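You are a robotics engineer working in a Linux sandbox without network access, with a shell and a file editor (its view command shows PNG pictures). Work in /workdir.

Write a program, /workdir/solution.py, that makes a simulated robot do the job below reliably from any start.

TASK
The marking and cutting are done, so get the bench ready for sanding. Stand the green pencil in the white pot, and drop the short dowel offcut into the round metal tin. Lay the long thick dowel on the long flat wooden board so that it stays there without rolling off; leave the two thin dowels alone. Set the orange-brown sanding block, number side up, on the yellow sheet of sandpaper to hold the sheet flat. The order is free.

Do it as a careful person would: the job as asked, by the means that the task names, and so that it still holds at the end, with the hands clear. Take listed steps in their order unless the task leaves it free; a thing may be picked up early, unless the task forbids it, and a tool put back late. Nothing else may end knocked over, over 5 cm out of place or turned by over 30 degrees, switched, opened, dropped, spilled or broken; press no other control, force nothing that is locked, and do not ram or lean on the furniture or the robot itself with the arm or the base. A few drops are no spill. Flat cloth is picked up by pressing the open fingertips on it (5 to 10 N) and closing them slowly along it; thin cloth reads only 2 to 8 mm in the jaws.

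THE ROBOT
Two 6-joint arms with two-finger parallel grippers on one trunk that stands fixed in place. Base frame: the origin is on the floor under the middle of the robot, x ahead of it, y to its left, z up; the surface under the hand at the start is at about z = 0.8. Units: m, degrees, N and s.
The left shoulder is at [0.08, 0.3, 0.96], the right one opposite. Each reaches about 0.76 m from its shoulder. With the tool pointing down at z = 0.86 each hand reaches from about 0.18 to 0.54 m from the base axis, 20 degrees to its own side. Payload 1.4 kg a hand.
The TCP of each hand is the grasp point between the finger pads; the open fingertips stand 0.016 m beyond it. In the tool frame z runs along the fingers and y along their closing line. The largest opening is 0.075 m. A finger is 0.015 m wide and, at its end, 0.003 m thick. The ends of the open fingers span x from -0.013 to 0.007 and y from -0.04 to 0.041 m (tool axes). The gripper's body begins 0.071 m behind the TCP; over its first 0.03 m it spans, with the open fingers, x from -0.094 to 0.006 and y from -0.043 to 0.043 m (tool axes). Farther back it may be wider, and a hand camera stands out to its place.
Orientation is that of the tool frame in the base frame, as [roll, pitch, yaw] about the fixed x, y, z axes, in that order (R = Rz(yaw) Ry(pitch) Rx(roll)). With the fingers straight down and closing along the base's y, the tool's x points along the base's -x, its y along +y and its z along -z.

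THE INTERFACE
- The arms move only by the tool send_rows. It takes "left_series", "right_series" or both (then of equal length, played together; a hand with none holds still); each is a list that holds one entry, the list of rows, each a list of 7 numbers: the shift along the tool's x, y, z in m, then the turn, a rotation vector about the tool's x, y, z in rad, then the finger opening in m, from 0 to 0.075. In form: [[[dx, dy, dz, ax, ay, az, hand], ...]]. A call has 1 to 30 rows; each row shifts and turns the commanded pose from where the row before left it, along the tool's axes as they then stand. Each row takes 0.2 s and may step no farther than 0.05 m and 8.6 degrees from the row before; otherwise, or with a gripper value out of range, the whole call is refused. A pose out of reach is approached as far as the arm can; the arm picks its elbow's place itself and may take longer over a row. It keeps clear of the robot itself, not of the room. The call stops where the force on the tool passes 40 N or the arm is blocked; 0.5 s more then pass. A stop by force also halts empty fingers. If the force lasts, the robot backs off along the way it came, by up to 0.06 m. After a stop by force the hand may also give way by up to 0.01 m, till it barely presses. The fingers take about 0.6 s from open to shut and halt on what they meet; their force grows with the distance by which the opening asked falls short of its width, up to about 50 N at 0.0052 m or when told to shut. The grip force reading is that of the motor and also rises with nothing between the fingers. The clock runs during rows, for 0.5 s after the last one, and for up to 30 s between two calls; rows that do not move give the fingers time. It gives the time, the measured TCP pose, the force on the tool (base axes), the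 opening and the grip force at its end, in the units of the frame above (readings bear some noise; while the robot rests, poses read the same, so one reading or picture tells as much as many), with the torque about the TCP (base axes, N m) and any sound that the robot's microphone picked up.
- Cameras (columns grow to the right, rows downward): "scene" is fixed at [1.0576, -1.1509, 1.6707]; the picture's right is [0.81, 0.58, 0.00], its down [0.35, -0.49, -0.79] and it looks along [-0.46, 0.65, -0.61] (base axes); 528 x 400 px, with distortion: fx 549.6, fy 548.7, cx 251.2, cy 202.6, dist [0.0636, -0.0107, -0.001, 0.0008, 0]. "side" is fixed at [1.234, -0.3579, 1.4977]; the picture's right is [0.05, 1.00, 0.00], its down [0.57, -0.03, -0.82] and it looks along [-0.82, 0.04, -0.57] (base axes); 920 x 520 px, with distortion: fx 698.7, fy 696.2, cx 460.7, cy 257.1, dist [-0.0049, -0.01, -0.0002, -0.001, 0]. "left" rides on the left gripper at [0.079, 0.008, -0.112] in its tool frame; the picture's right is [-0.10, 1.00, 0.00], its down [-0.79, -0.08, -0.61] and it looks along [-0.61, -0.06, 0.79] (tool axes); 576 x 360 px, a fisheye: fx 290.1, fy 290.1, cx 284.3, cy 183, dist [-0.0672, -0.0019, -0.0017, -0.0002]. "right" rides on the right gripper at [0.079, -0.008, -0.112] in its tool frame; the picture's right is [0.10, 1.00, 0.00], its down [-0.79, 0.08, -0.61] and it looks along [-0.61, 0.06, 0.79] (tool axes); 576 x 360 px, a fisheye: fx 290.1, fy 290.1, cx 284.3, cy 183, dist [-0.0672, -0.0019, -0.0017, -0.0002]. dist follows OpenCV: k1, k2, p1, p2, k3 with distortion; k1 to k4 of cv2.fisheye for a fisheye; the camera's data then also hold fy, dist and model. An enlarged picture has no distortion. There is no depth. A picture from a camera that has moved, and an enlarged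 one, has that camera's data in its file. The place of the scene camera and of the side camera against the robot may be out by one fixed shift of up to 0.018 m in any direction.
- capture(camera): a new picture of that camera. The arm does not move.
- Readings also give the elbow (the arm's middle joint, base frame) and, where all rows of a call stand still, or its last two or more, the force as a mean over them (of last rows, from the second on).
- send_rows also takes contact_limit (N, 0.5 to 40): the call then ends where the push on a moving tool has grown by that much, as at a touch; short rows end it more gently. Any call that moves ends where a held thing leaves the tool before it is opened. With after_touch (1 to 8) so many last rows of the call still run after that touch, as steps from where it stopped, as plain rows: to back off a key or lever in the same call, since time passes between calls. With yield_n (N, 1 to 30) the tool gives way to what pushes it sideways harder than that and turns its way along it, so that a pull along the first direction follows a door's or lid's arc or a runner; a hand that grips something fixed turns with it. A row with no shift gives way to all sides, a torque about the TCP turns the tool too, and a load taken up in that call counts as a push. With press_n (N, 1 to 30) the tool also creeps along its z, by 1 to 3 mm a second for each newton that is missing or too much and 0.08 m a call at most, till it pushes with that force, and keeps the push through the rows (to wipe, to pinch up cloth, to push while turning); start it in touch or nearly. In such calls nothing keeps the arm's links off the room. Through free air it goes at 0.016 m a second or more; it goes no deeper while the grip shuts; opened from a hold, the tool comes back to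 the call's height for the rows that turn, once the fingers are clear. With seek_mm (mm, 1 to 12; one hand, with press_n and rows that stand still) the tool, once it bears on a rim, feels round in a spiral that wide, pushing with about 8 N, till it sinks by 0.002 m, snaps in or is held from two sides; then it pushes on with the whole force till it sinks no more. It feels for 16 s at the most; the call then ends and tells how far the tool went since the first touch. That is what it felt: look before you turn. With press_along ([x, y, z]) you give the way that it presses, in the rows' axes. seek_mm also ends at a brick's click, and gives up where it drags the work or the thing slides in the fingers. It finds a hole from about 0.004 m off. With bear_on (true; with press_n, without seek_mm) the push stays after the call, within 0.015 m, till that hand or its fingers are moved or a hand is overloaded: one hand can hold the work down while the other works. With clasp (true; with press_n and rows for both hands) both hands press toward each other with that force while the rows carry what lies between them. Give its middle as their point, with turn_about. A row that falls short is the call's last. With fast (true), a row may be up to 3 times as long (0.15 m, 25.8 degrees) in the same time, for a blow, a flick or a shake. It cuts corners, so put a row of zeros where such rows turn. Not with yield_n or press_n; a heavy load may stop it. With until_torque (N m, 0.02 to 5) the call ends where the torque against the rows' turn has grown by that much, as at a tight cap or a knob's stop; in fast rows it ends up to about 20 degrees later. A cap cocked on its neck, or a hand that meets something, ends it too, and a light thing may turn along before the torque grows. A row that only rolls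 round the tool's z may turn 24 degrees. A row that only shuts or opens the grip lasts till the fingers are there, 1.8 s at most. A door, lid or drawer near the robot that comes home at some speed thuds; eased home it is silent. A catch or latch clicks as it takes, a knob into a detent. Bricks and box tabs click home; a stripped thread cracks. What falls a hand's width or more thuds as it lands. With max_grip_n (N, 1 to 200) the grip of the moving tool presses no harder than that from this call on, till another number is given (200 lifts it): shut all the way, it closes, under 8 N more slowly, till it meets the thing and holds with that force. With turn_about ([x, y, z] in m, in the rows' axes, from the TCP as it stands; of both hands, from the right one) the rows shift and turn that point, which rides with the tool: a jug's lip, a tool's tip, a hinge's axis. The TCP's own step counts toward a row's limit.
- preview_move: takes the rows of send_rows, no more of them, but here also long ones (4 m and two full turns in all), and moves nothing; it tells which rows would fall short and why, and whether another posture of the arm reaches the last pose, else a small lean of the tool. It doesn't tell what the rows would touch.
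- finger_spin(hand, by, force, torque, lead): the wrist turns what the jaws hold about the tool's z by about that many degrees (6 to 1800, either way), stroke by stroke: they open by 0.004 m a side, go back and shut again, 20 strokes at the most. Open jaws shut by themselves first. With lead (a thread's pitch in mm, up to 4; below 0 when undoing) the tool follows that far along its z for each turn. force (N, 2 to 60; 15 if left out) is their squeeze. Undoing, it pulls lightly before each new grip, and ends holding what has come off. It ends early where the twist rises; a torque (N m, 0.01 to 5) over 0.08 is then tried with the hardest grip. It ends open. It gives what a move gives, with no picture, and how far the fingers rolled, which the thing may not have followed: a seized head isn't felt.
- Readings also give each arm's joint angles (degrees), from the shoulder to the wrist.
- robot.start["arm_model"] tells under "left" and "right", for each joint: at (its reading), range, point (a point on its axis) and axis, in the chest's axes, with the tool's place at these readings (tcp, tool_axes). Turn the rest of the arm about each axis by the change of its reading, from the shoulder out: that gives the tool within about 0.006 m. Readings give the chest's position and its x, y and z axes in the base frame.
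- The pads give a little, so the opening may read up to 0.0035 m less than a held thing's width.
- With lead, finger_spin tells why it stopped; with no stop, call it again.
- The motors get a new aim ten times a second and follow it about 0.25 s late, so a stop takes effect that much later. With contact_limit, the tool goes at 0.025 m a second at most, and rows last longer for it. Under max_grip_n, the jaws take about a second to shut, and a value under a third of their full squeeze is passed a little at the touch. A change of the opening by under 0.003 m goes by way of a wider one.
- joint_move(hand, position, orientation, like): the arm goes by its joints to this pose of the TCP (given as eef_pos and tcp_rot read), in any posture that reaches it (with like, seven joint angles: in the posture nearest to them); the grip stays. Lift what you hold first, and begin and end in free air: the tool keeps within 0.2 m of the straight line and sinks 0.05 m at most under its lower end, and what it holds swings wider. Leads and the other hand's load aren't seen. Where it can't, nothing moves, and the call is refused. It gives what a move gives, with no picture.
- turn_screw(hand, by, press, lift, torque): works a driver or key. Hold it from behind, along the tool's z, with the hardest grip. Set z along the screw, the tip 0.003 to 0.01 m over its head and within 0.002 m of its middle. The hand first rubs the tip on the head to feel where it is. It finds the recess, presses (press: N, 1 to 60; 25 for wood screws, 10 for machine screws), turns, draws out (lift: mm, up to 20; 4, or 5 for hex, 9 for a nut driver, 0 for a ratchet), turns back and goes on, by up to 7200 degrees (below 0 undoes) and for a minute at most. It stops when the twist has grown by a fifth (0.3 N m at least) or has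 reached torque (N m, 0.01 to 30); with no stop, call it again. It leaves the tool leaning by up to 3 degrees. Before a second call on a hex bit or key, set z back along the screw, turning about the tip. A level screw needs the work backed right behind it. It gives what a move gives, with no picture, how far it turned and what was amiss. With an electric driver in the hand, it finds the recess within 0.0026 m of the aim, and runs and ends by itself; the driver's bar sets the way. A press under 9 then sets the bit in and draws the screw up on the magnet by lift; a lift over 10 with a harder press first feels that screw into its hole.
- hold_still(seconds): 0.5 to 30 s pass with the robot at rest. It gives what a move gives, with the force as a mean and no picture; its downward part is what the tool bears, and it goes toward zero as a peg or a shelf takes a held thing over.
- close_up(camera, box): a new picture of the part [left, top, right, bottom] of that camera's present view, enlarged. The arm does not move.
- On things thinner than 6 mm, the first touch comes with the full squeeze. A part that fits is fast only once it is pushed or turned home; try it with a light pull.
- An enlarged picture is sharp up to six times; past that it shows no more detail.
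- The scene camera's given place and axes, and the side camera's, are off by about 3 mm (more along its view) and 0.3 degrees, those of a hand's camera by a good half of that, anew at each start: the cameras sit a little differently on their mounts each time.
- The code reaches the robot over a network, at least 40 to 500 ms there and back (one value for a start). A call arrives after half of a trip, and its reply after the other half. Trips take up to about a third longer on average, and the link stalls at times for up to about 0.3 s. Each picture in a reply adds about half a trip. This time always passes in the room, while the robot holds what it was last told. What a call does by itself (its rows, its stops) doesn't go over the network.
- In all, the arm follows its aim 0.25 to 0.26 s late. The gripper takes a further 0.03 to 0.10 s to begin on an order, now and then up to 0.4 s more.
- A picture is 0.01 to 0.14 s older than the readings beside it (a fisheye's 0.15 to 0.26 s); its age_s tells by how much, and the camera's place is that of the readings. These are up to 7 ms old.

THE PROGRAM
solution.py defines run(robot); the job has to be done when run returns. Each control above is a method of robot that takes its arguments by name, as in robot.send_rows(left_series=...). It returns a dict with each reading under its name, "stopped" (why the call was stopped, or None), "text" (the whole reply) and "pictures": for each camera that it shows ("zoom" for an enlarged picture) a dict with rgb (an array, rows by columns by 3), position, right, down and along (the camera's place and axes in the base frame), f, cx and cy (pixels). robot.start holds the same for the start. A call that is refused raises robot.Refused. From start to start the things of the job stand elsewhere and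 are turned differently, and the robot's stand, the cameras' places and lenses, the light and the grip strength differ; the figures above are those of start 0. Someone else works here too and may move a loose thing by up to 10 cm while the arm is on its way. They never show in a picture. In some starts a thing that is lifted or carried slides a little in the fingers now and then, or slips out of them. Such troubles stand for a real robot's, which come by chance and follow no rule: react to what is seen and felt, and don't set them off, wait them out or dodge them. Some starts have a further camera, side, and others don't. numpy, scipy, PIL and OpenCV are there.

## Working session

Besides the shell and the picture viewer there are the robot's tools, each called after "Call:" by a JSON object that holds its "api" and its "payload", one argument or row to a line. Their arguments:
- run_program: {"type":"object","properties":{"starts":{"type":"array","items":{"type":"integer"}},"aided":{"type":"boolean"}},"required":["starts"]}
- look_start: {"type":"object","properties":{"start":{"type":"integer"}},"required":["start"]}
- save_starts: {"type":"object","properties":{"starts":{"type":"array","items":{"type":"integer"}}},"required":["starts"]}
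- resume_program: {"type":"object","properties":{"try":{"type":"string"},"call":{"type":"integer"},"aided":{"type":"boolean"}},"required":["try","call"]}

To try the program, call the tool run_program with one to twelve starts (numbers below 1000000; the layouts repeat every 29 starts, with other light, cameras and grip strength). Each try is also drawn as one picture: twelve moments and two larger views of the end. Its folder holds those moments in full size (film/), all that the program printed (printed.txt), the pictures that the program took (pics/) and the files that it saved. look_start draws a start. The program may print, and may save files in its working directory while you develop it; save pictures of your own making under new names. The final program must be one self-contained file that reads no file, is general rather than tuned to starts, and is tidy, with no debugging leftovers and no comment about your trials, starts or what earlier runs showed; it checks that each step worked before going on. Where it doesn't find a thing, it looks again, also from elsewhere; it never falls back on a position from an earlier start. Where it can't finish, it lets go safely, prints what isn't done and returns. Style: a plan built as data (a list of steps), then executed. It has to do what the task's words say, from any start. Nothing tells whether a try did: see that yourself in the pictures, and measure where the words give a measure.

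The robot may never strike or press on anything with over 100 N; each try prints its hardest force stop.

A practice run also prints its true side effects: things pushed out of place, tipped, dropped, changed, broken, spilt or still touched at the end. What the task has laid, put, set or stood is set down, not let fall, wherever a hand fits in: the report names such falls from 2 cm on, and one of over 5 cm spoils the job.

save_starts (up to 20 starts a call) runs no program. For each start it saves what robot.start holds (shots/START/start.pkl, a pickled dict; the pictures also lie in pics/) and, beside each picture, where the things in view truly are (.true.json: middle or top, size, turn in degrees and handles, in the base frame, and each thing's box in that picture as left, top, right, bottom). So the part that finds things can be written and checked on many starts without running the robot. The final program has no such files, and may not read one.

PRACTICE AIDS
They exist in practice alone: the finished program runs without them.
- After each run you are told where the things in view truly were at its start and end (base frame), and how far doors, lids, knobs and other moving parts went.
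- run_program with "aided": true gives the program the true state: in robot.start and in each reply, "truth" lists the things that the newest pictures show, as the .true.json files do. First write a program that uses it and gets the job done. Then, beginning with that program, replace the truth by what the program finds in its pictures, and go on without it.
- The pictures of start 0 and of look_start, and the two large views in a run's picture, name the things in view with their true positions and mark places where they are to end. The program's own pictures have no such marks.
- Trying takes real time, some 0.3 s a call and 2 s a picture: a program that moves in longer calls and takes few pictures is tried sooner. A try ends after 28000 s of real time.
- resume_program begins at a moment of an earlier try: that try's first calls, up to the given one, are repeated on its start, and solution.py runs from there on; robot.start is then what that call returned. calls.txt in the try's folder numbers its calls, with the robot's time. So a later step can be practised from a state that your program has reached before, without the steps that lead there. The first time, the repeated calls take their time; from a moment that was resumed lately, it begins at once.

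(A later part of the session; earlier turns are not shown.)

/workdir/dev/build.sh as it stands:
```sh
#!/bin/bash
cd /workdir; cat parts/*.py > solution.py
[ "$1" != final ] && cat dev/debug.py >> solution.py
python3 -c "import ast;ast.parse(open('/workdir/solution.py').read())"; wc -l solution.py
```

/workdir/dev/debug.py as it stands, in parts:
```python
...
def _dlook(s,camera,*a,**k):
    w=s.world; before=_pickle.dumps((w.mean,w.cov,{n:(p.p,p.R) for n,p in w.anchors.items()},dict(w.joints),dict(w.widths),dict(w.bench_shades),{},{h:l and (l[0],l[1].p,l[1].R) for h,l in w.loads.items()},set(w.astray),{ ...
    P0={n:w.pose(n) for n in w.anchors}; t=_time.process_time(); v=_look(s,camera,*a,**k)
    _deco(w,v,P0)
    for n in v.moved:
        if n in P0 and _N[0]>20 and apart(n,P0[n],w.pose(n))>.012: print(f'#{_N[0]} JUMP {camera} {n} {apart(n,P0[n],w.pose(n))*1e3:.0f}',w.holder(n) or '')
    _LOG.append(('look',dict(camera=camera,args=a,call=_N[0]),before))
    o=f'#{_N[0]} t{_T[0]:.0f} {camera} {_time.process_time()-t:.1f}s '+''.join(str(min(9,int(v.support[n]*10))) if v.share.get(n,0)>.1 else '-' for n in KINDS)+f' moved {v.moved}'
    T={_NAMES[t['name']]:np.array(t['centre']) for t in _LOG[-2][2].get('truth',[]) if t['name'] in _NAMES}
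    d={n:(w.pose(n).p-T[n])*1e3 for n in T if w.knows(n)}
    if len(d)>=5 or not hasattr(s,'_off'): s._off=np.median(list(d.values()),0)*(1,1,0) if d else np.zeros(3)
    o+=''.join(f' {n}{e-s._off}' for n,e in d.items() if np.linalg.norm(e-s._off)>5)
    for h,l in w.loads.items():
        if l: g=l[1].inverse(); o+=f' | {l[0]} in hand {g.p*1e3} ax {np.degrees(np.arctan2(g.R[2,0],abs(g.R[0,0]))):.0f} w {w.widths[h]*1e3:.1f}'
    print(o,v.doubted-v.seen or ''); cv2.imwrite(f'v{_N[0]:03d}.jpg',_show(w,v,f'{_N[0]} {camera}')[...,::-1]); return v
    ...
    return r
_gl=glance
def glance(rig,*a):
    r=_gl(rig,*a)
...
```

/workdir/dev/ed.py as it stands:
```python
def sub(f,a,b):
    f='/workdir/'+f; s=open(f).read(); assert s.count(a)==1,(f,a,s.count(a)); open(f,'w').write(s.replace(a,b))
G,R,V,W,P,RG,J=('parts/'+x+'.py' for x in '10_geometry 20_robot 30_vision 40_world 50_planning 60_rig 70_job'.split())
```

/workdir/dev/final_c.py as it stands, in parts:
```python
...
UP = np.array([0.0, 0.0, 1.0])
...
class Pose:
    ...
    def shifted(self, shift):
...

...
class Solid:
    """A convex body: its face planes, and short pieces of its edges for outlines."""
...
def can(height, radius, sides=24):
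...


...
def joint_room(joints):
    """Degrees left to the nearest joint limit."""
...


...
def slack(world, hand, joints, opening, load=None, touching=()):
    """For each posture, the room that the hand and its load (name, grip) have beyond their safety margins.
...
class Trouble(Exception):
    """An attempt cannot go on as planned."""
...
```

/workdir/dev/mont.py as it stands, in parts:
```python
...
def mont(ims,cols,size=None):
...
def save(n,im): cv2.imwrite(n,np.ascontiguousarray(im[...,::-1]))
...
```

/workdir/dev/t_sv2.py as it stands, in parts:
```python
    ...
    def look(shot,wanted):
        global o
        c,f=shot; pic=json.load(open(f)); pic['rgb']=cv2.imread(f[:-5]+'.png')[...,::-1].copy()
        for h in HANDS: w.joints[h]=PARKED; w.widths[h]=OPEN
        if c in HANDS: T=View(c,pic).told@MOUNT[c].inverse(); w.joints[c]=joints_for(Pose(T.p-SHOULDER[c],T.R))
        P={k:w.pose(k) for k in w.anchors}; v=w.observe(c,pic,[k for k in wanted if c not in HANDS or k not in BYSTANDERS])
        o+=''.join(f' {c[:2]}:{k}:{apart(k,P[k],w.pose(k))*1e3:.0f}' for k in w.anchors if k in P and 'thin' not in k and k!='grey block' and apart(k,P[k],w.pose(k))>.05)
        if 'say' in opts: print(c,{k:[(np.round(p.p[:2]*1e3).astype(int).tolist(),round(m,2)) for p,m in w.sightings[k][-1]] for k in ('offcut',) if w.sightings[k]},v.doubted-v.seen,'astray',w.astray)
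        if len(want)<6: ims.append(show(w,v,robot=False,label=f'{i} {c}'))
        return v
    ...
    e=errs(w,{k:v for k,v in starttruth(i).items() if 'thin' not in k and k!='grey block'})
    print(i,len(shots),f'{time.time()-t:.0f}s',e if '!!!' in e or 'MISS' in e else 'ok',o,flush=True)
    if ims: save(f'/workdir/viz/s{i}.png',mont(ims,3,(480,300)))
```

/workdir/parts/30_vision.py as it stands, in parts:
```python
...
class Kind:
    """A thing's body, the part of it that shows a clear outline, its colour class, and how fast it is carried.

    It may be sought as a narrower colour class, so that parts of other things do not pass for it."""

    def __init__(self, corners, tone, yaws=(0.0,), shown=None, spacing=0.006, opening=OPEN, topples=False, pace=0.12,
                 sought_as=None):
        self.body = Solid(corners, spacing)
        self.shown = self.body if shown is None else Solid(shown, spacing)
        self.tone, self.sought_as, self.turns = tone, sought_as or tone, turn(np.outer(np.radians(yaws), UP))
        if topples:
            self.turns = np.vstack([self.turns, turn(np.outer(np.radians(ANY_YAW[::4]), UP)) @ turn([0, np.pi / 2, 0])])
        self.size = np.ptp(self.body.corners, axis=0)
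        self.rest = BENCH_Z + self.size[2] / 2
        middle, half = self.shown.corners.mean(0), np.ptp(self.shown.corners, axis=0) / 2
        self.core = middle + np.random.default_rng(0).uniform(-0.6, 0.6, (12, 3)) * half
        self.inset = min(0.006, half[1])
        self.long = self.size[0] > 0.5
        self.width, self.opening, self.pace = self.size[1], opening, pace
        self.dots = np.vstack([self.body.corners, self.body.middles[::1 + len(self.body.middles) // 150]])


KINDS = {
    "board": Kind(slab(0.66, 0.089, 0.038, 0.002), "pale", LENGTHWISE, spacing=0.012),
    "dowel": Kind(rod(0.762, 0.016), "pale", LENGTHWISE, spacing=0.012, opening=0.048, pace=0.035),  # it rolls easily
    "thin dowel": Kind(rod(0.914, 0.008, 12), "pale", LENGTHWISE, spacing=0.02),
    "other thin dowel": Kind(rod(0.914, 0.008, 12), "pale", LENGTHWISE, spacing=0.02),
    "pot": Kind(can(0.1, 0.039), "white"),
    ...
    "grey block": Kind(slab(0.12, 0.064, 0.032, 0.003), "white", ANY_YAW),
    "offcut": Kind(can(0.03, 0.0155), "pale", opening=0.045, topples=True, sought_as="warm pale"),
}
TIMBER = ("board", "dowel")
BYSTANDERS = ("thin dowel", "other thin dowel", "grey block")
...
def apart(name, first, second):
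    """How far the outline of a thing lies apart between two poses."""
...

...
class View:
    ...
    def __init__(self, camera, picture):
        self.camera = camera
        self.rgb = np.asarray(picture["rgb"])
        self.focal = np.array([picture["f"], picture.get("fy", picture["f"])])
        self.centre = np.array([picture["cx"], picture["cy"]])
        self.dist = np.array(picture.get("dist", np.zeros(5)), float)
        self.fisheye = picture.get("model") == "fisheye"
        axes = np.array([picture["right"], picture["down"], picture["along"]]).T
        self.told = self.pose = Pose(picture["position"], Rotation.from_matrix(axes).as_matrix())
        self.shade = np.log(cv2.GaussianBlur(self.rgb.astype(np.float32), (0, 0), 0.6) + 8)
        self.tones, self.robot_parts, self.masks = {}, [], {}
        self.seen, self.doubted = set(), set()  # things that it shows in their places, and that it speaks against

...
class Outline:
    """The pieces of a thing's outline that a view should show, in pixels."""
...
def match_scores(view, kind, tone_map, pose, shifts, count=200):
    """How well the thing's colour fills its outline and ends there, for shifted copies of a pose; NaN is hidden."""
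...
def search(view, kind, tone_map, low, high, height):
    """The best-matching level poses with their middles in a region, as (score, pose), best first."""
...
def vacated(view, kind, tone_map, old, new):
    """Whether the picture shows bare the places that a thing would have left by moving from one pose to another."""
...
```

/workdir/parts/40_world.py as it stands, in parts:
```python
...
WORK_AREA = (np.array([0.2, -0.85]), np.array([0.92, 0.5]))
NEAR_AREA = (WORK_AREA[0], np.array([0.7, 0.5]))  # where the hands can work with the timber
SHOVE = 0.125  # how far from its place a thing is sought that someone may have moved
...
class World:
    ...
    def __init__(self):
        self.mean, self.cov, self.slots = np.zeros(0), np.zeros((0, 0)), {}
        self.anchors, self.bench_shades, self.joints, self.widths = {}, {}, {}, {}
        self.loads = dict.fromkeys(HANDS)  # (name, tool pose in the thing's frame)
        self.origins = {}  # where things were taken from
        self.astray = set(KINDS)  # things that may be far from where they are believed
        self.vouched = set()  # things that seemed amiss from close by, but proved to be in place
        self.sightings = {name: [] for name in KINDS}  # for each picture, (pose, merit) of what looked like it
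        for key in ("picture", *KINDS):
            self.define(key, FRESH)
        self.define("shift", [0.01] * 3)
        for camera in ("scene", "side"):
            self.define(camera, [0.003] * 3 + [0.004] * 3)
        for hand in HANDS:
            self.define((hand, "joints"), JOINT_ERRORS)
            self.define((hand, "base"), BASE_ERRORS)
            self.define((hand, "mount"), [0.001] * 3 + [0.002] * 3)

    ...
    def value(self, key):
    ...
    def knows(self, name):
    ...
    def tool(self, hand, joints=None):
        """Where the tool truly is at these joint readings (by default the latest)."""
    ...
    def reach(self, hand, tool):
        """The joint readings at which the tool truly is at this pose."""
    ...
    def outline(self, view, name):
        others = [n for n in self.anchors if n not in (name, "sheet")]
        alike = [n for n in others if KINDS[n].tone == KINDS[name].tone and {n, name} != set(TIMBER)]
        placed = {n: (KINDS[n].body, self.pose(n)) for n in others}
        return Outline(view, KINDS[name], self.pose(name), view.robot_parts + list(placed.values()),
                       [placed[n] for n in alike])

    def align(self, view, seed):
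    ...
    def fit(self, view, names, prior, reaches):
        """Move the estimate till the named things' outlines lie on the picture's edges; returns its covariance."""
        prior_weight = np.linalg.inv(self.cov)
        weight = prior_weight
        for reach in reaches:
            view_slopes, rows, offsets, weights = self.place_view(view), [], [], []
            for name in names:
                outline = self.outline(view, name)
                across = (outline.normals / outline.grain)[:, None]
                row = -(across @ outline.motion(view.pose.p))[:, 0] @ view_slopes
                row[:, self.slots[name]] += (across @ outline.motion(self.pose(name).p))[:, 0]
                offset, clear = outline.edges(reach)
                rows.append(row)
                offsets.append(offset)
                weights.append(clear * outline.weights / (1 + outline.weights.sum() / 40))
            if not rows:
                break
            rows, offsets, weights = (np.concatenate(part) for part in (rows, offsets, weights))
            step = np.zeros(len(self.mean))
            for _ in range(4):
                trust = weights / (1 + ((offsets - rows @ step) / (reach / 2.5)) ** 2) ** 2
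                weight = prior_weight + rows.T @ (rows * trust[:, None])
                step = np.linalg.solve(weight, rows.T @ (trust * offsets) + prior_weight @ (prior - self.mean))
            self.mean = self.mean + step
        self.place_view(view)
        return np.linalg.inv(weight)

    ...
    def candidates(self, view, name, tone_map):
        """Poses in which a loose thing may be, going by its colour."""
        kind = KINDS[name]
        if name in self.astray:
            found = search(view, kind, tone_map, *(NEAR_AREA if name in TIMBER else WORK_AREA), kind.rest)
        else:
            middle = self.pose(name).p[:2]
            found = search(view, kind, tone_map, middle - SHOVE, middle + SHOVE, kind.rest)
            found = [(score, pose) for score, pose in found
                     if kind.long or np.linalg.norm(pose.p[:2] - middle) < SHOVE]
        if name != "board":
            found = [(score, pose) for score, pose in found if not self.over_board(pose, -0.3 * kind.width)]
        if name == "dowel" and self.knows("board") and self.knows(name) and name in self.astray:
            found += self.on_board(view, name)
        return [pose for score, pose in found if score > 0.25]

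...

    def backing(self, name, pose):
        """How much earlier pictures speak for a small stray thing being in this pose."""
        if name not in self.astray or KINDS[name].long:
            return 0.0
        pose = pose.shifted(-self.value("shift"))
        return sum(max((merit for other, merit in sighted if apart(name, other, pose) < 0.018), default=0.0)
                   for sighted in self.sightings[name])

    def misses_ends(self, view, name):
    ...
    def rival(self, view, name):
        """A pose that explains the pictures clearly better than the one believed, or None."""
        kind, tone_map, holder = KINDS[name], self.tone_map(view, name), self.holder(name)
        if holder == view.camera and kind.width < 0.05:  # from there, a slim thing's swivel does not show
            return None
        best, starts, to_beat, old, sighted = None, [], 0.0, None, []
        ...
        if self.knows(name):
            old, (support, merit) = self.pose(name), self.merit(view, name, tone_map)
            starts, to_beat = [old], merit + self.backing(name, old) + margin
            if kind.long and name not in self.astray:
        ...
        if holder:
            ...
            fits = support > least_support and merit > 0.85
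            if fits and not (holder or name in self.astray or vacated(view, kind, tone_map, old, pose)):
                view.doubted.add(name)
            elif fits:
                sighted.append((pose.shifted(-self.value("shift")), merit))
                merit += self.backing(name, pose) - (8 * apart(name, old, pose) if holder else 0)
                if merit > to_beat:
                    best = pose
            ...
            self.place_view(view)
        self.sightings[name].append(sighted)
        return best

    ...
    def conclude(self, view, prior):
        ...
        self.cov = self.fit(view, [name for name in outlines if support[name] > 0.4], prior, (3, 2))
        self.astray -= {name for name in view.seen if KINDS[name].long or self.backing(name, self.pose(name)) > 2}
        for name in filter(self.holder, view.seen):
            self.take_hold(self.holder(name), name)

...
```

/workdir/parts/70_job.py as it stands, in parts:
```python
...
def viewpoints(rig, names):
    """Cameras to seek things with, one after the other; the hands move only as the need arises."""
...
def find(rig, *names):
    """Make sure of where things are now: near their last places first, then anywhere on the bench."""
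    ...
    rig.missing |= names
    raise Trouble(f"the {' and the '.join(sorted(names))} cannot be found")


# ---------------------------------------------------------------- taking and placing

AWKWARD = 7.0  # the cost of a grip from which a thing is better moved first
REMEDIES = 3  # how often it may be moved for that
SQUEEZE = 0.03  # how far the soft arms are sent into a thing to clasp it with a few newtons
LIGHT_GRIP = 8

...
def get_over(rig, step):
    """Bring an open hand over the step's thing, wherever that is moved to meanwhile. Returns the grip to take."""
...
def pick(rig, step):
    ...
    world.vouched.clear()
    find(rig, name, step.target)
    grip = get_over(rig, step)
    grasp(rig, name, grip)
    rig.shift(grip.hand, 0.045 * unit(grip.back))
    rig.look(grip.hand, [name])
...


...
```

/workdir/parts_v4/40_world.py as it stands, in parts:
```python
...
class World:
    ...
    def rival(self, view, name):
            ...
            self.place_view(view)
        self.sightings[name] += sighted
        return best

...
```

View /workdir/viz/of2.png

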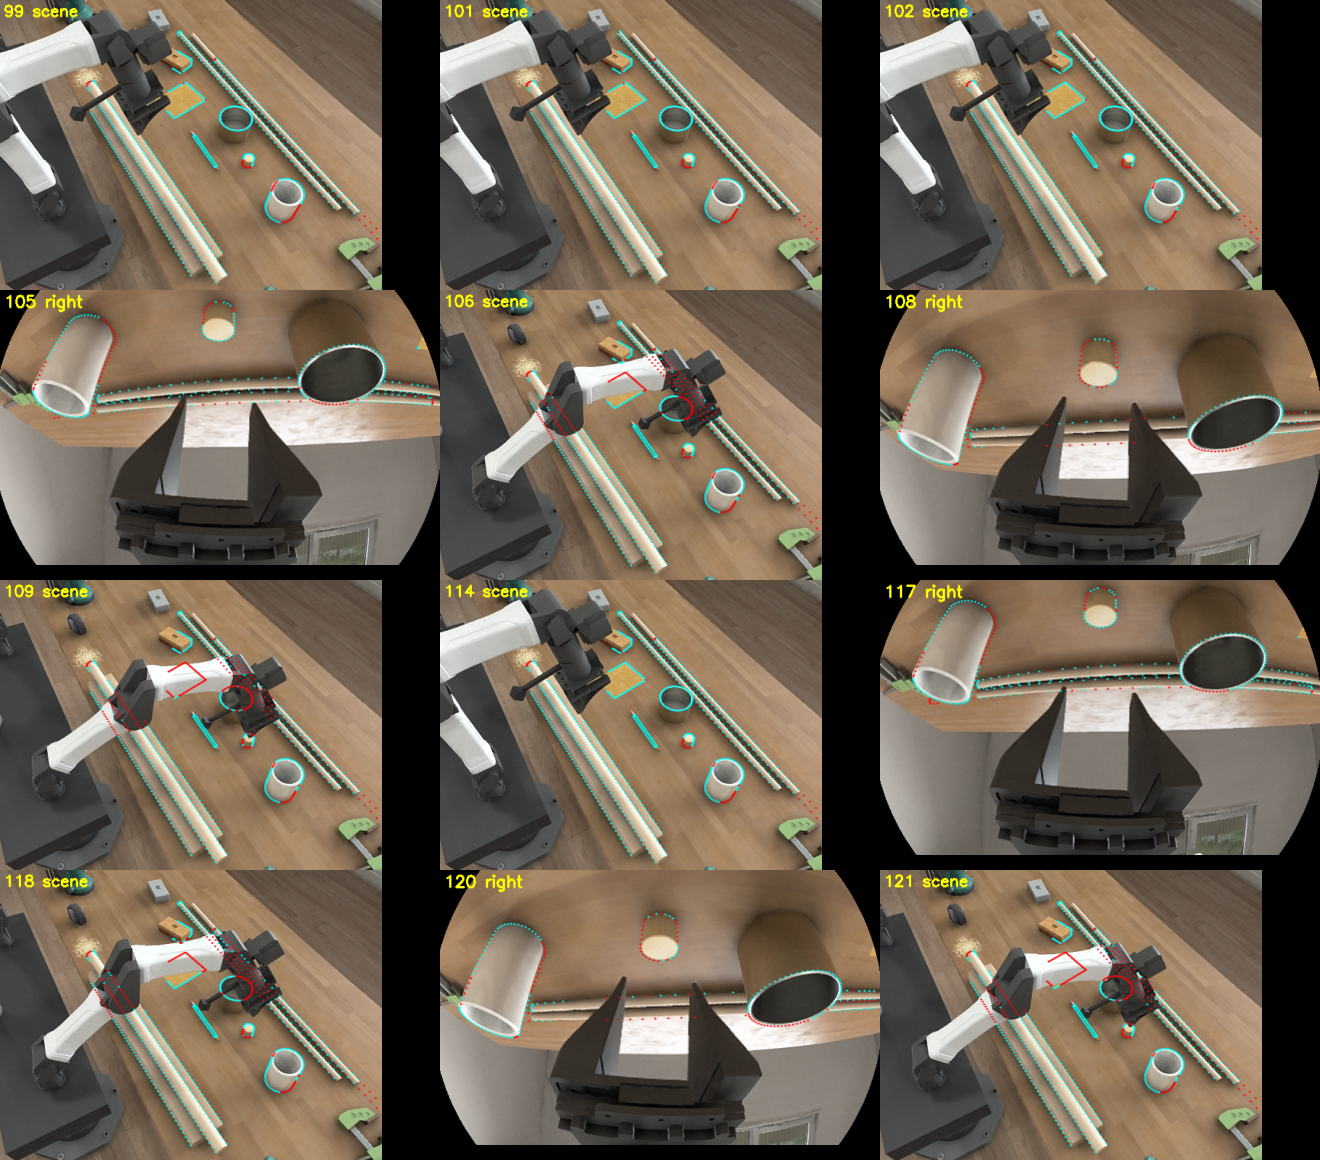

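```bash
cd /workdir && cp -r parts parts_v11 && cat >> dev/debug.py <<'EOF'
EOF
python3 - <<'EOF'
p='/workdir/dev/debug.py'; s=open(p).read()
if '_if=is_free' not in s:
    s=s.replace("_gl=glance\n","""_if=is_free
def is_free(world,hand,tool,back,opening,touching):
    r=_if(world,hand,tool,back,opening,touching)
    if not r:
        j=world.reach(hand,tool.shifted(np.outer((0,.4,1),back))); o={}
        for n in world.anchors:
            w2=copy.copy(world); w2.anchors={k:v for k,v in world.anchors.items() if k!=n}
            try: o[n]=round(slack(w2,hand,j,opening,world.loads[hand],touching).min()*1e3,1)
            except Exception: pass
        print(f'{_N[0]} not free',slack(world,hand,j,opening,world.loads[hand],touching)*1e3,'room',joint_room(j),'without',max(o,key=o.get),max(o.values()))
    return r
_gl=glance
""")
    open(p,'w').write(s)
EOF
dev/build.sh
```

```text
1966 solution.py
```

Call:
{"api": "run_program", "payload": {
  "starts": [379],
  "aided": true
}}

```text
start 379: the program ran to its end; ended at 418 s after 222 calls; force stops 0; side effects: none; picture: runs/048_start379/film.png
truly, at the start (base frame, m): pencil middle [0.53, -0.292, 0.804], turned -91.0 degrees; pen pot middle [0.607, -0.566, 0.85], turned -43.0 degrees; dowel end middle [0.622, -0.398, 0.815], turned 8.0 degrees; scrap tin middle [0.652, -0.274, 0.835], turned 149.0 degrees; thick four-spot dowel middle [0.45, -0.28, 0.816], turned 90.0 degrees; backer board top top [0.331, -0.282, 0.838], turned 93.0 degrees; coarse sanding block middle [0.645, 0.124, 0.816], turned -69.0 degrees; sandpaper sheet middle [0.57, -0.06, 0.8], its own corners [[0.649, -0.104, 0.8], [0.629, 0.009, 0.8], [0.491, -0.015, 0.8], [0.511, -0.129, 0.8]], 100% lying open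; tape measure middle [0.34, 0.37, 0.833], turned 110.0 degrees; sander switch middle [0.451, 0.557, 0.887], slid to 0.0 (shut 0.0, open 0.016); cordless drill middle [0.399, -0.808, 0.936], turned -62.0 degrees; battery pack middle [0.398, -0.806, 0.823], turned -62.0 degrees; drill direction switch middle [0.401, -0.8, 0.962], slid to 0.006 (shut -0.006, open 0.006); palm sander middle [0.415, 0.574, 0.867], turned 164.0 degrees; drill trigger middle [0.406, -0.822, 0.95], slid to -0.0 (shut 0.0, open 0.01); fine sanding block middle [0.7, 0.38, 0.816], turned 82.0 degrees
truly, at the end (base frame, m): pencil middle [0.622, -0.555, 0.882], turned -142.0 degrees; pen pot middle [0.607, -0.566, 0.85], turned -43.0 degrees; dowel end middle [0.676, -0.267, 0.82], turned 124.0 degrees; scrap tin middle [0.652, -0.274, 0.835], turned 149.0 degrees; thick four-spot dowel middle [0.331, -0.282, 0.854], turned 93.0 degrees; backer board top top [0.331, -0.282, 0.838], turned 93.0 degrees; coarse sanding block middle [0.574, -0.064, 0.816], turned 0.0 degrees; sandpaper sheet middle [0.568, -0.064, 0.8], its own corners [[0.647, -0.107, 0.8], [0.626, 0.006, 0.8], [0.488, -0.02, 0.8], [0.51, -0.133, 0.8]], 100% lying open; tape measure middle [0.34, 0.37, 0.833], turned 110.0 degrees; backer board middle [0.331, -0.282, 0.819], turned 93.0 degrees; sander switch middle [0.451, 0.557, 0.887], slid to 0.0 (shut 0.0, open 0.016); palm sander middle [0.415, 0.574, 0.867], turned 164.0 degrees; battery pack middle [0.339, 0.618, 0.885], turned 162.0 degrees
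truly, parts that move: sander switch slides from 0 (shut) to 16 (open) mm: 0 at the start, 0 to 0 on the way, 0 at the end; drill direction switch slides from -6 (shut) to 6 (open) mm: 6 at the start, 6 to 6 on the way, 6 at the end; drill trigger slides from 0 (shut) to 10 (open) mm: -0 at the start, -0 to -0 on the way, -0 at the end; drill speed switch slides from 0 (shut) to 14 (open) mm: 0 at the start, 0 to 0 on the way, 0 at the end; spare bar clamp release lever turns from 0 (shut) to 22 (open) degrees: -0 at the start, -0 to -0 on the way, -0 at the end; spare bar clamp trigger turns from 0 (shut) to 24 (open) degrees: -0 at the start, -0 to -0 on the way, -0 at the end
#67 JUMP scene offcut 22 
#72 JUMP scene offcut 22 
72 backed off offcut
#82 JUMP scene offcut 21 
#87 JUMP scene offcut 21 
87 backed off offcut
#94 JUMP scene offcut 20 
#99 JUMP scene offcut 21 
99 backed off offcut
The bench is ready for sanding.
```

```bash
cd /workdir && cp dev/final_c.py solution.py; sed -n '/^#55 /,/^#118 /p' runs/048_start379/trace.txt | cut -c1-220; cd dev; python3 - <<'EOF'
from mont import load,mont,save
import cv2
ims=[]
for n in (64,67,72):
    im=cv2.imread(f'/workdir/runs/048_start379/v{n:03d}.jpg')
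    if im is None: continue
    ims.append(cv2.resize(im[160:290,280:450,::-1],None,fx=3,fy=3,interpolation=cv2.INTER_CUBIC))
save('/workdir/viz/a.png',mont(ims,3,(510,390)))
EOF
```

```text
#55 t118 scene 1.2s 999899999-7 moved [] 
#56 jaws 45 -> 44.8 grip 0.1 moved [ 0.  -0.2  0.2]
#57 travel right to [ 612.1 -393.5  935. ] err [-2.8  2.6 -0.5]
#58 t129 right 0.8s --9678999-6 moved [] 
#59 settle x1 to [ 612.  -393.4  885.4] err [ 2.3 -2.8 -1.4] first [ 2.3 -2.8 -1.4] lead [-0.5 -0.9 -3. ] F [-7.9  2.4 -0.5]
#60 t132 right 0.8s --9469999-4 moved [] 
#61 t132 scene 1.0s 99989-9-997 moved [] 
#65 settle x4 to [ 615.9 -392.9  863. ] err [0.7 0.1 0. ] first [-4.   0.3 -8.7] lead [-0.7  0.6 -6.6] F [ 0.6 -0.3  1. ]
#66 t139 right 0.8s --9479999-2 moved [] {'offcut'}
#67 JUMP scene offcut 22 
#67 t139 scene 1.1s 99989-9-997 moved ['offcut'] offcut[15.5 14.4  0. ] 
#70 travel right to [ 606.6 -393.6  935. ] err [-2.7  1.1 -4.1]
#71 travel right to [ 319.5 -295.8 1060.6] err [ 2.8  1.5 -0.1]
#71 find []
#71 find ['offcut']
#72 JUMP scene offcut 22 
#72 t149 scene 1.1s 999899999-7 moved ['offcut'] 
72 backed off offcut
#73 jaws 45 -> 44.8 grip 0.0 moved [-0.7  0.2  0.1]
#74 travel right to [ 612.1 -392.2  935. ] err [-2.8  2.3 -0.7]
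#75 t157 right 0.8s --967899--6 moved [] 
#76 t157 scene 1.1s 9998999-997 moved [] 
#77 settle x1 to [ 611.6 -391.2  885.4] err [2.3 0.  2.8] first [2.3 0.  2.8] lead [-0.3 -3.5 -6.9] F [-6.4  1.  -0.9]
#78 t162 right 0.7s --9577999-4 moved [] 
#79 t162 scene 0.9s 9998999-997 moved [] 
#80 settle x1 to [ 615.5 -391.4  863. ] err [-0.4 -0.5  0.6] first [-0.4 -0.5  0.6] lead [-1.  -2.8 -9.6] F [0.8 0.6 1.6]
#81 t165 right 0.7s --7578-99-2 moved [] {'offcut'}
#82 JUMP scene offcut 21 
#82 t165 scene 1.2s 99989-9-999 moved ['offcut'] offcut[15.5 13.8  0. ] 
#85 travel right to [ 603.9 -389.8  935. ] err [-0.8  1.5 -5.2]
#86 travel right to [ 319.4 -295.2 1060.7] err [-0.3  1.6  0.8]
#86 find []
#86 find ['offcut']
#87 JUMP scene offcut 21 
#87 t176 scene 1.1s 999899999-7 moved ['offcut'] 
87 backed off offcut
#88 jaws 45 -> 44.8 grip 0.1 moved [-0.2  0.2 -0.1]
#89 travel right to [ 613.2 -387.1  935. ] err [1.5 1.1 1.8]
#90 t183 right 0.7s --9777----8 moved [] 
#91 t183 scene 1.2s 9997999-998 moved [] 
#92 settle x1 to [ 613.2 -385.5  885.4] err [-3.1 -0.  -2. ] first [-3.1 -0.  -2. ] lead [ 0.9 -2.8 -4. ] F [-8.6  1.4 -1.4]
#93 t188 right 1.9s --8376----2 moved [] {'other thin dowel', 'offcut'}
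#94 JUMP scene offcut 20 
#94 t188 scene 1.3s 99989-9-997 moved ['offcut'] offcut[15.2 14.4  0. ] 
#97 travel right to [ 602.6 -381.6  935.8] err [-0.1  0.6 -4.6]
#98 travel right to [ 319.3 -295.2 1060.8] err [0.6 0.8 1.6]
#98 find []
#98 find ['offcut']
#99 JUMP scene offcut 21 
#99 t199 scene 1.2s 999899999-7 moved ['offcut'] 
99 backed off offcut
#100 jaws 45 -> 44.8 grip 0.1 moved [-0.2  0.1  0. ]
#101 travel right to [ 612.3 -394.2  935. ] err [-2.4  2.7  1.2]
#102 t207 right 0.7s --9689999-6 moved [] 
#103 settle x1 to [ 611.6 -393.4  885.4] err [ 2.4 -2.2  0.9] first [ 2.4 -2.2  0.9] lead [-1.3 -1.9 -7.1] F [-7.2  2.  -0.5]
#104 t211 right 0.7s --8469999-6 moved [] 
#105 settle x1 to [ 615.2 -392.9  863. ] err [-2.   0.1 -3.3] first [-2.   0.1 -3.3] lead [ 0.1  0.4 -5.7] F [ 2.2 -0.8  1.4]
#106 t213 right 0.8s --9489999-3 moved [] {'offcut'}
#107 t213 scene 0.9s 99988-99995 moved [] 
#108 settle x1 to [ 617.6 -392.6  850.2] err [-1.1 -0.   1. ] first [-1.1 -0.   1. ] lead [ 1.3  1.1 -6.8] F [-8.6  1.5 -1.3]
#110 settle x2 to [ 620.5 -392.3  834.2] err [ 0.6 -0.2  0.2] first [-0.2  0.9 -6.2] lead [ 2.4 -0.5  6.3] F [-3.5  0.5 -0.4]
#113 settle x3 to [ 622.8 -392.   821.5] err [ 0.3  0.4 -2.8] first [ 0.7 -0.5  4.7] lead [ 0.6  0.5 -0.4] F [ 6.7 -2.1  1.1]
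#114 jaws 0 -> 29.6 grip 52.2 moved [0.1 0.9 0.1]
#117 t227 right 0.6s --9479999-0 moved [] | offcut in hand [-0.2  0.   4.3] ax 25 w 29.6 {'offcut'}
#118 travel right to [ 612.6 -390.3  935. ] err [-2.5  0.2 -9. ][ WARN:0@0.011] global loadsave.cpp:275 findDecoder imread_('/workdir/runs/048_start379/v064.jpg'): can't open/read file: check file path/integrity
```

View /workdir/viz/a.png

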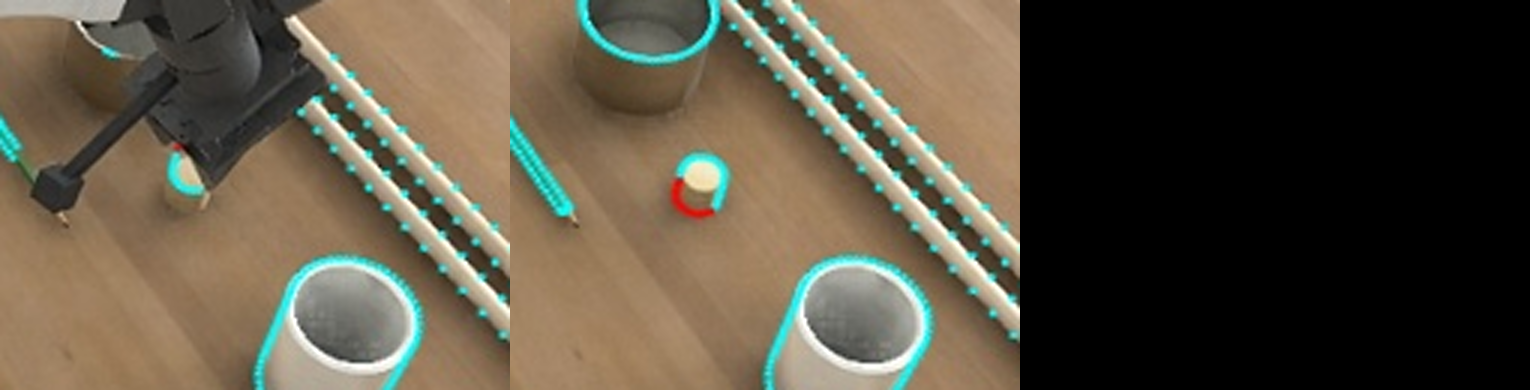

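```bash
cd /workdir/dev && cat > e.py <<'EOF'
from ed import *
sub(V,'''    It may be sought as a narrower colour class, so that parts of other things do not pass for it."""
''','''    It may be sought as a narrower colour class, so that parts of other things do not pass for it. Backlit is the
    part that alone shows when it stands against the light."""
''')
sub(V,'''                 sought_as=None):
        self.body = Solid(corners, spacing)
''','''                 sought_as=None, backlit=None):
        self.body = Solid(corners, spacing)
        self.guises = [self] if backlit is None else [self, Kind(corners, tone, shown=backlit)]
''')
sub(V,'''        self.dots = np.vstack([self.body.corners, self.body.middles[::1 + len(self.body.middles) // 150]])
''','''        self.dots = np.vstack([self.body.corners, self.body.middles[::1 + len(self.body.middles) // 150]])

    def guises_in(self, pose):
        """The ways that it may look in this pose."""
        return self.guises if pose.R[2, 2] > 0.9 else [self]
''')
sub(V,'''topples=True, sought_as="warm pale"),
''','''topples=True, sought_as="warm pale",
                   backlit=can(0.002, 0.0155) + UP * 0.014),
''')
sub(V,'''        self.shade = np.log(''','''        self.viewpoint = tuple(np.round(self.told.p / 0.05))
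        self.shade = np.log(''')
sub(W,'''  # for each picture, (pose, merit) of what looked like it''','''  # (viewpoint, pose, merit) of whatever looked like it''')
sub(W,'''        return Outline(view, KINDS[name], self.pose(name), view.robot_parts + list(placed.values()),
                       [placed[n] for n in alike])
''','''        pose, in_front = self.pose(name), view.robot_parts + list(placed.values())
        outlines = [Outline(view, guise, pose, in_front, [placed[n] for n in alike])
                    for guise in KINDS[name].guises_in(pose)]
        return outlines[0] if len(outlines) == 1 else max(outlines, key=lambda o: o.support() * (o.share > 0.2))
''')
sub(W,'''        outline = self.outline(view, name)
        support = outline.support() * (outline.share > 0.2)
        colour = match_scores(view, KINDS[name], tone_map, self.pose(name), np.zeros((1, 3)))[0]
''','''        outline, pose = self.outline(view, name), self.pose(name)
        support = outline.support() * (outline.share > 0.2)
        colour = max(match_scores(view, guise, tone_map, pose, np.zeros((1, 3)))[0]
                     for guise in KINDS[name].guises_in(pose))
''')
sub(W,'''            found = search(view, kind, tone_map, *(NEAR_AREA if name in TIMBER else WORK_AREA), kind.rest)
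        else:
            middle = self.pose(name).p[:2]
            found = search(view, kind, tone_map, middle - SHOVE, middle + SHOVE, kind.rest)
            found = [(score, pose) for score, pose in found
                     if kind.long or np.linalg.norm(pose.p[:2] - middle) < SHOVE]
''','''            area = NEAR_AREA if name in TIMBER else WORK_AREA
        else:
            area = self.pose(name).p[:2] + [[-SHOVE], [SHOVE]]
        found = [entry for guise in kind.guises for entry in search(view, guise, tone_map, *area, kind.rest)]
        if not (name in self.astray or kind.long):
            found = [(score, pose) for score, pose in found if np.linalg.norm((pose.p - self.pose(name).p)[:2]) < SHOVE]
''')
sub(W,'''    def backing(self, name, pose):
        """How much earlier pictures speak for a small stray thing being in this pose."""
        if name not in self.astray or KINDS[name].long:
            return 0.0
        pose = pose.shifted(-self.value("shift"))
        return sum(max((merit for other, merit in sighted if apart(name, other, pose) < 0.018), default=0.0)
                   for sighted in self.sightings[name])
''','''    def backing(self, view, name, pose, merit=0.0):
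        """A pose's merit in this view; for a small stray thing, the sum of its best merit from each viewpoint."""
        merits, pose = {view.viewpoint: merit}, pose.shifted(-self.value("shift"))
        for viewpoint, other, earlier in self.sightings[name] if name in self.astray and not KINDS[name].long else ():
            if apart(name, other, pose) < 0.018:
                merits[viewpoint] = max(merits.get(viewpoint, 0.0), earlier)
        return sum(merits.values())
''')
sub(W,'''[old], merit + self.backing(name, old) + margin''','''[old], self.backing(view, name, old, merit) + margin''')
sub(W,'''            if fits and not (holder or name in self.astray or vacated(view, kind, tone_map, old, pose)):
''','''            if fits and not (holder or name in self.astray
                             or all(vacated(view, guise, tone_map, old, pose) for guise in kind.guises_in(old))):
''')
sub(W,'''                sighted.append((pose.shifted(-self.value("shift")), merit))
                merit += self.backing(name, pose) - (8 * apart(name, old, pose) if holder else 0)
''','''                sighted.append((view.viewpoint, pose.shifted(-self.value("shift")), merit))
                merit = self.backing(view, name, pose, merit) - (8 * apart(name, old, pose) if holder else 0)
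''')
sub(W,'''        self.sightings[name].append(sighted)
''','''        self.sightings[name] += sighted
''')
sub(W,'''        self.astray -= {name for name in view.seen if KINDS[name].long or self.backing(name, self.pose(name)) > 2}
''','''        self.astray -= {name for name in view.seen if KINDS[name].long or self.backing(view, name, self.pose(name)) > 2}
''')
sub(J,'''    raise Trouble(f"the {' and the '.join(sorted(names))} cannot be found")
''','''    raise Trouble(f"the {' and the '.join(sorted(names))} cannot be found")


def confirm(rig, *names):
    """Look from other places at things that only one viewpoint has shown so far."""
    cameras = viewpoints(rig, rig.world.astray.intersection(names))
    while (unsure := [name for name in names if name in rig.world.astray]) and (camera := next(cameras, None)):
        rig.look(camera, unsure)
''')
sub(J,'''    find(rig, name, step.target)
    grip = get_over(rig, step)
''','''    find(rig, name, step.target)
    confirm(rig, name, step.target)
    grip = get_over(rig, step)
''')
EOF
python3 e.py && sed -i "s/{n:\[\[(p.p,p.R,m) for p,m in s\] for s in S\] for n,S in w.sightings.items()},1))/{n:[(vp,p.p,p.R,m) for vp,p,m in S] for n,S in w.sightings.items()},1,1))/" debug.py && sed -i "s/    if len(st)>10: w.sightings=.*/    if len(st)>11: w.sightings={n:[(vp,Pose(p,R),m) for vp,p,R,m in S] for n,S in st[9].items()}/" lib.py && python3 - <<'EOF'
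p='/workdir/dev/t_sv2.py'; s=open(p).read()
a=s.index("        if 'say' in opts"); b=s.index("        if len(want)<6")
s=s[:a]+"""        if 'say' in opts: print(c,[(np.round(p.p[:2]*1e3).astype(int).tolist(),'up' if p.R[2,2]>.9 else 'LY',round(float(m),2)) for vp,p,m in w.sightings['offcut'] if vp==v.viewpoint],v.doubted-v.seen,'astray',w.astray)
"""+s[b:]
s=s.replace("else 'ok',o,flush=True)","else 'ok',o,'astray',sorted(w.astray-set(BYSTANDERS)),'LYING' if w.knows('offcut') and w.pose('offcut').R[2,2]<.9 else '',offc(w),flush=True)")
s=s.replace("runs={}\n","""def offc(w):
    if not w.knows('offcut'): return ''
    P=w.pose('offcut').shifted(-w.value('shift')); S=w.sightings['offcut']
    t={}; f=[0]
    for vp,p,m in S:
        if apart('offcut',p,P)<.018: t[vp]=max(t.get(vp,0),m)
        else: f.append(m)
    return f'true {[round(float(x),1) for x in t.values()]} false {max(f):.1f}'
runs={}
""")
open(p,'w').write(s)
EOF
(timeout 400 python3 t_sv2.py 0 2 386 379 357 374 say > a.txt 2>&1 &  timeout 400 python3 t_sv2.py 1 2 386 379 357 374 say > b.txt 2>&1; wait); cat a.txt b.txt
```

```text
scene [([669, -785], 'up', 1.25), ([658, -496], 'up', 1.98)] set() astray {'thin dowel', 'tin', 'pot', 'offcut', 'sheet', 'block', 'grey block', 'pencil', 'other thin dowel'}
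side [([640, -502], 'up', 1.81), ([640, -504], 'up', 1.83), ([640, -500], 'up', 1.8)] set() astray {'tin', 'pot', 'offcut', 'block', 'grey block'}
left [] set() astray {'tin', 'pot', 'offcut', 'grey block'}
left [] set() astray {'tin', 'pot', 'offcut', 'grey block'}
right [] set() astray {'grey block', 'offcut'}
right [([639, -504], 'up', 1.9), ([639, -504], 'up', 1.9)] set() astray {'grey block'}
right [] set() astray {'grey block'}
386 7 57s ok  astray []  true [1.8, 1.9] false 2.0
scene [([690, -496], 'LY', 1.06), ([658, -502], 'up', 1.9), ([694, -801], 'up', 1.18)] set() astray {'tin', 'pot', 'offcut', 'sheet', 'block', 'grey block', 'pencil'}
side [([640, -508], 'up', 1.92), ([640, -509], 'up', 1.88), ([640, -508], 'up', 1.88)] set() astray {'tin', 'pot', 'offcut', 'sheet', 'block', 'grey block', 'pencil'}
left [] set() astray {'tin', 'pot', 'offcut', 'grey block'}
left [] set() astray {'tin', 'pot', 'offcut', 'grey block'}
right [] {'other thin dowel'} astray {'grey block', 'offcut'}
right [([637, -506], 'up', 1.89), ([636, -506], 'up', 1.89)] set() astray {'grey block'}
right [] set() astray {'grey block'}
357 7 47s ok  astray []  true [1.9, 1.9] false 1.9
scene [([632, -384], 'LY', 0.95), ([693, -736], 'LY', 1.08), ([739, -745], 'LY', 1.02), ([630, -390], 'up', 1.98), ([738, -750], 'up', 0.85)] set() astray {'tin', 'block', 'pot', 'offcut', 'pencil', 'sheet', 'grey block'}
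side [([622, -398], 'up', 1.78), ([622, -399], 'up', 1.8), ([623, -397], 'up', 1.78)] set() astray {'block', 'pot', 'offcut', 'sheet', 'grey block'}
left [] set() astray {'offcut', 'grey block', 'pot'}
left [] set() astray {'offcut', 'grey block', 'pot'}
right [([624, -399], 'up', 1.03), ([795, -313], 'LY', 0.92)] {'other thin dowel'} astray {'grey block'}
right [] set() astray {'grey block'}
right [] set() astray {'grey block'}
379 7 47s ok  astray []  true [1.8, 1.0] false 2.0
scene [([542, -472], 'up', 1.84), ([273, 133], 'up', 1.02), ([385, -717], 'up', 0.95), ([543, -473], 'up', 1.84)] set() astray {'tin', 'other thin dowel', 'block', 'pot', 'offcut', 'pencil', 'sheet', 'grey block'}
side [([552, -480], 'up', 1.96), ([553, -480], 'up', 1.97), ([553, -480], 'up', 1.95)] set() astray {'block', 'other thin dowel', 'grey block'}
left [] set() astray {'other thin dowel', 'grey block'}
left [] set() astray {'other thin dowel', 'grey block'}
right [] set() astray {'other thin dowel', 'grey block'}
right [] set() astray {'other thin dowel', 'grey block'}
right [] set() astray {'other thin dowel', 'grey block'}
374 7 45s ok  astray []  true [2.0] false 1.8
```

```bash
cd /workdir && dev/build.sh && cd dev && (OMP_NUM_THREADS=1 OPENBLAS_NUM_THREADS=1 nohup python3 t_sv2.py 0 3 noside > n1.txt 2>&1 &)
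```

```text
1986 solution.py
```

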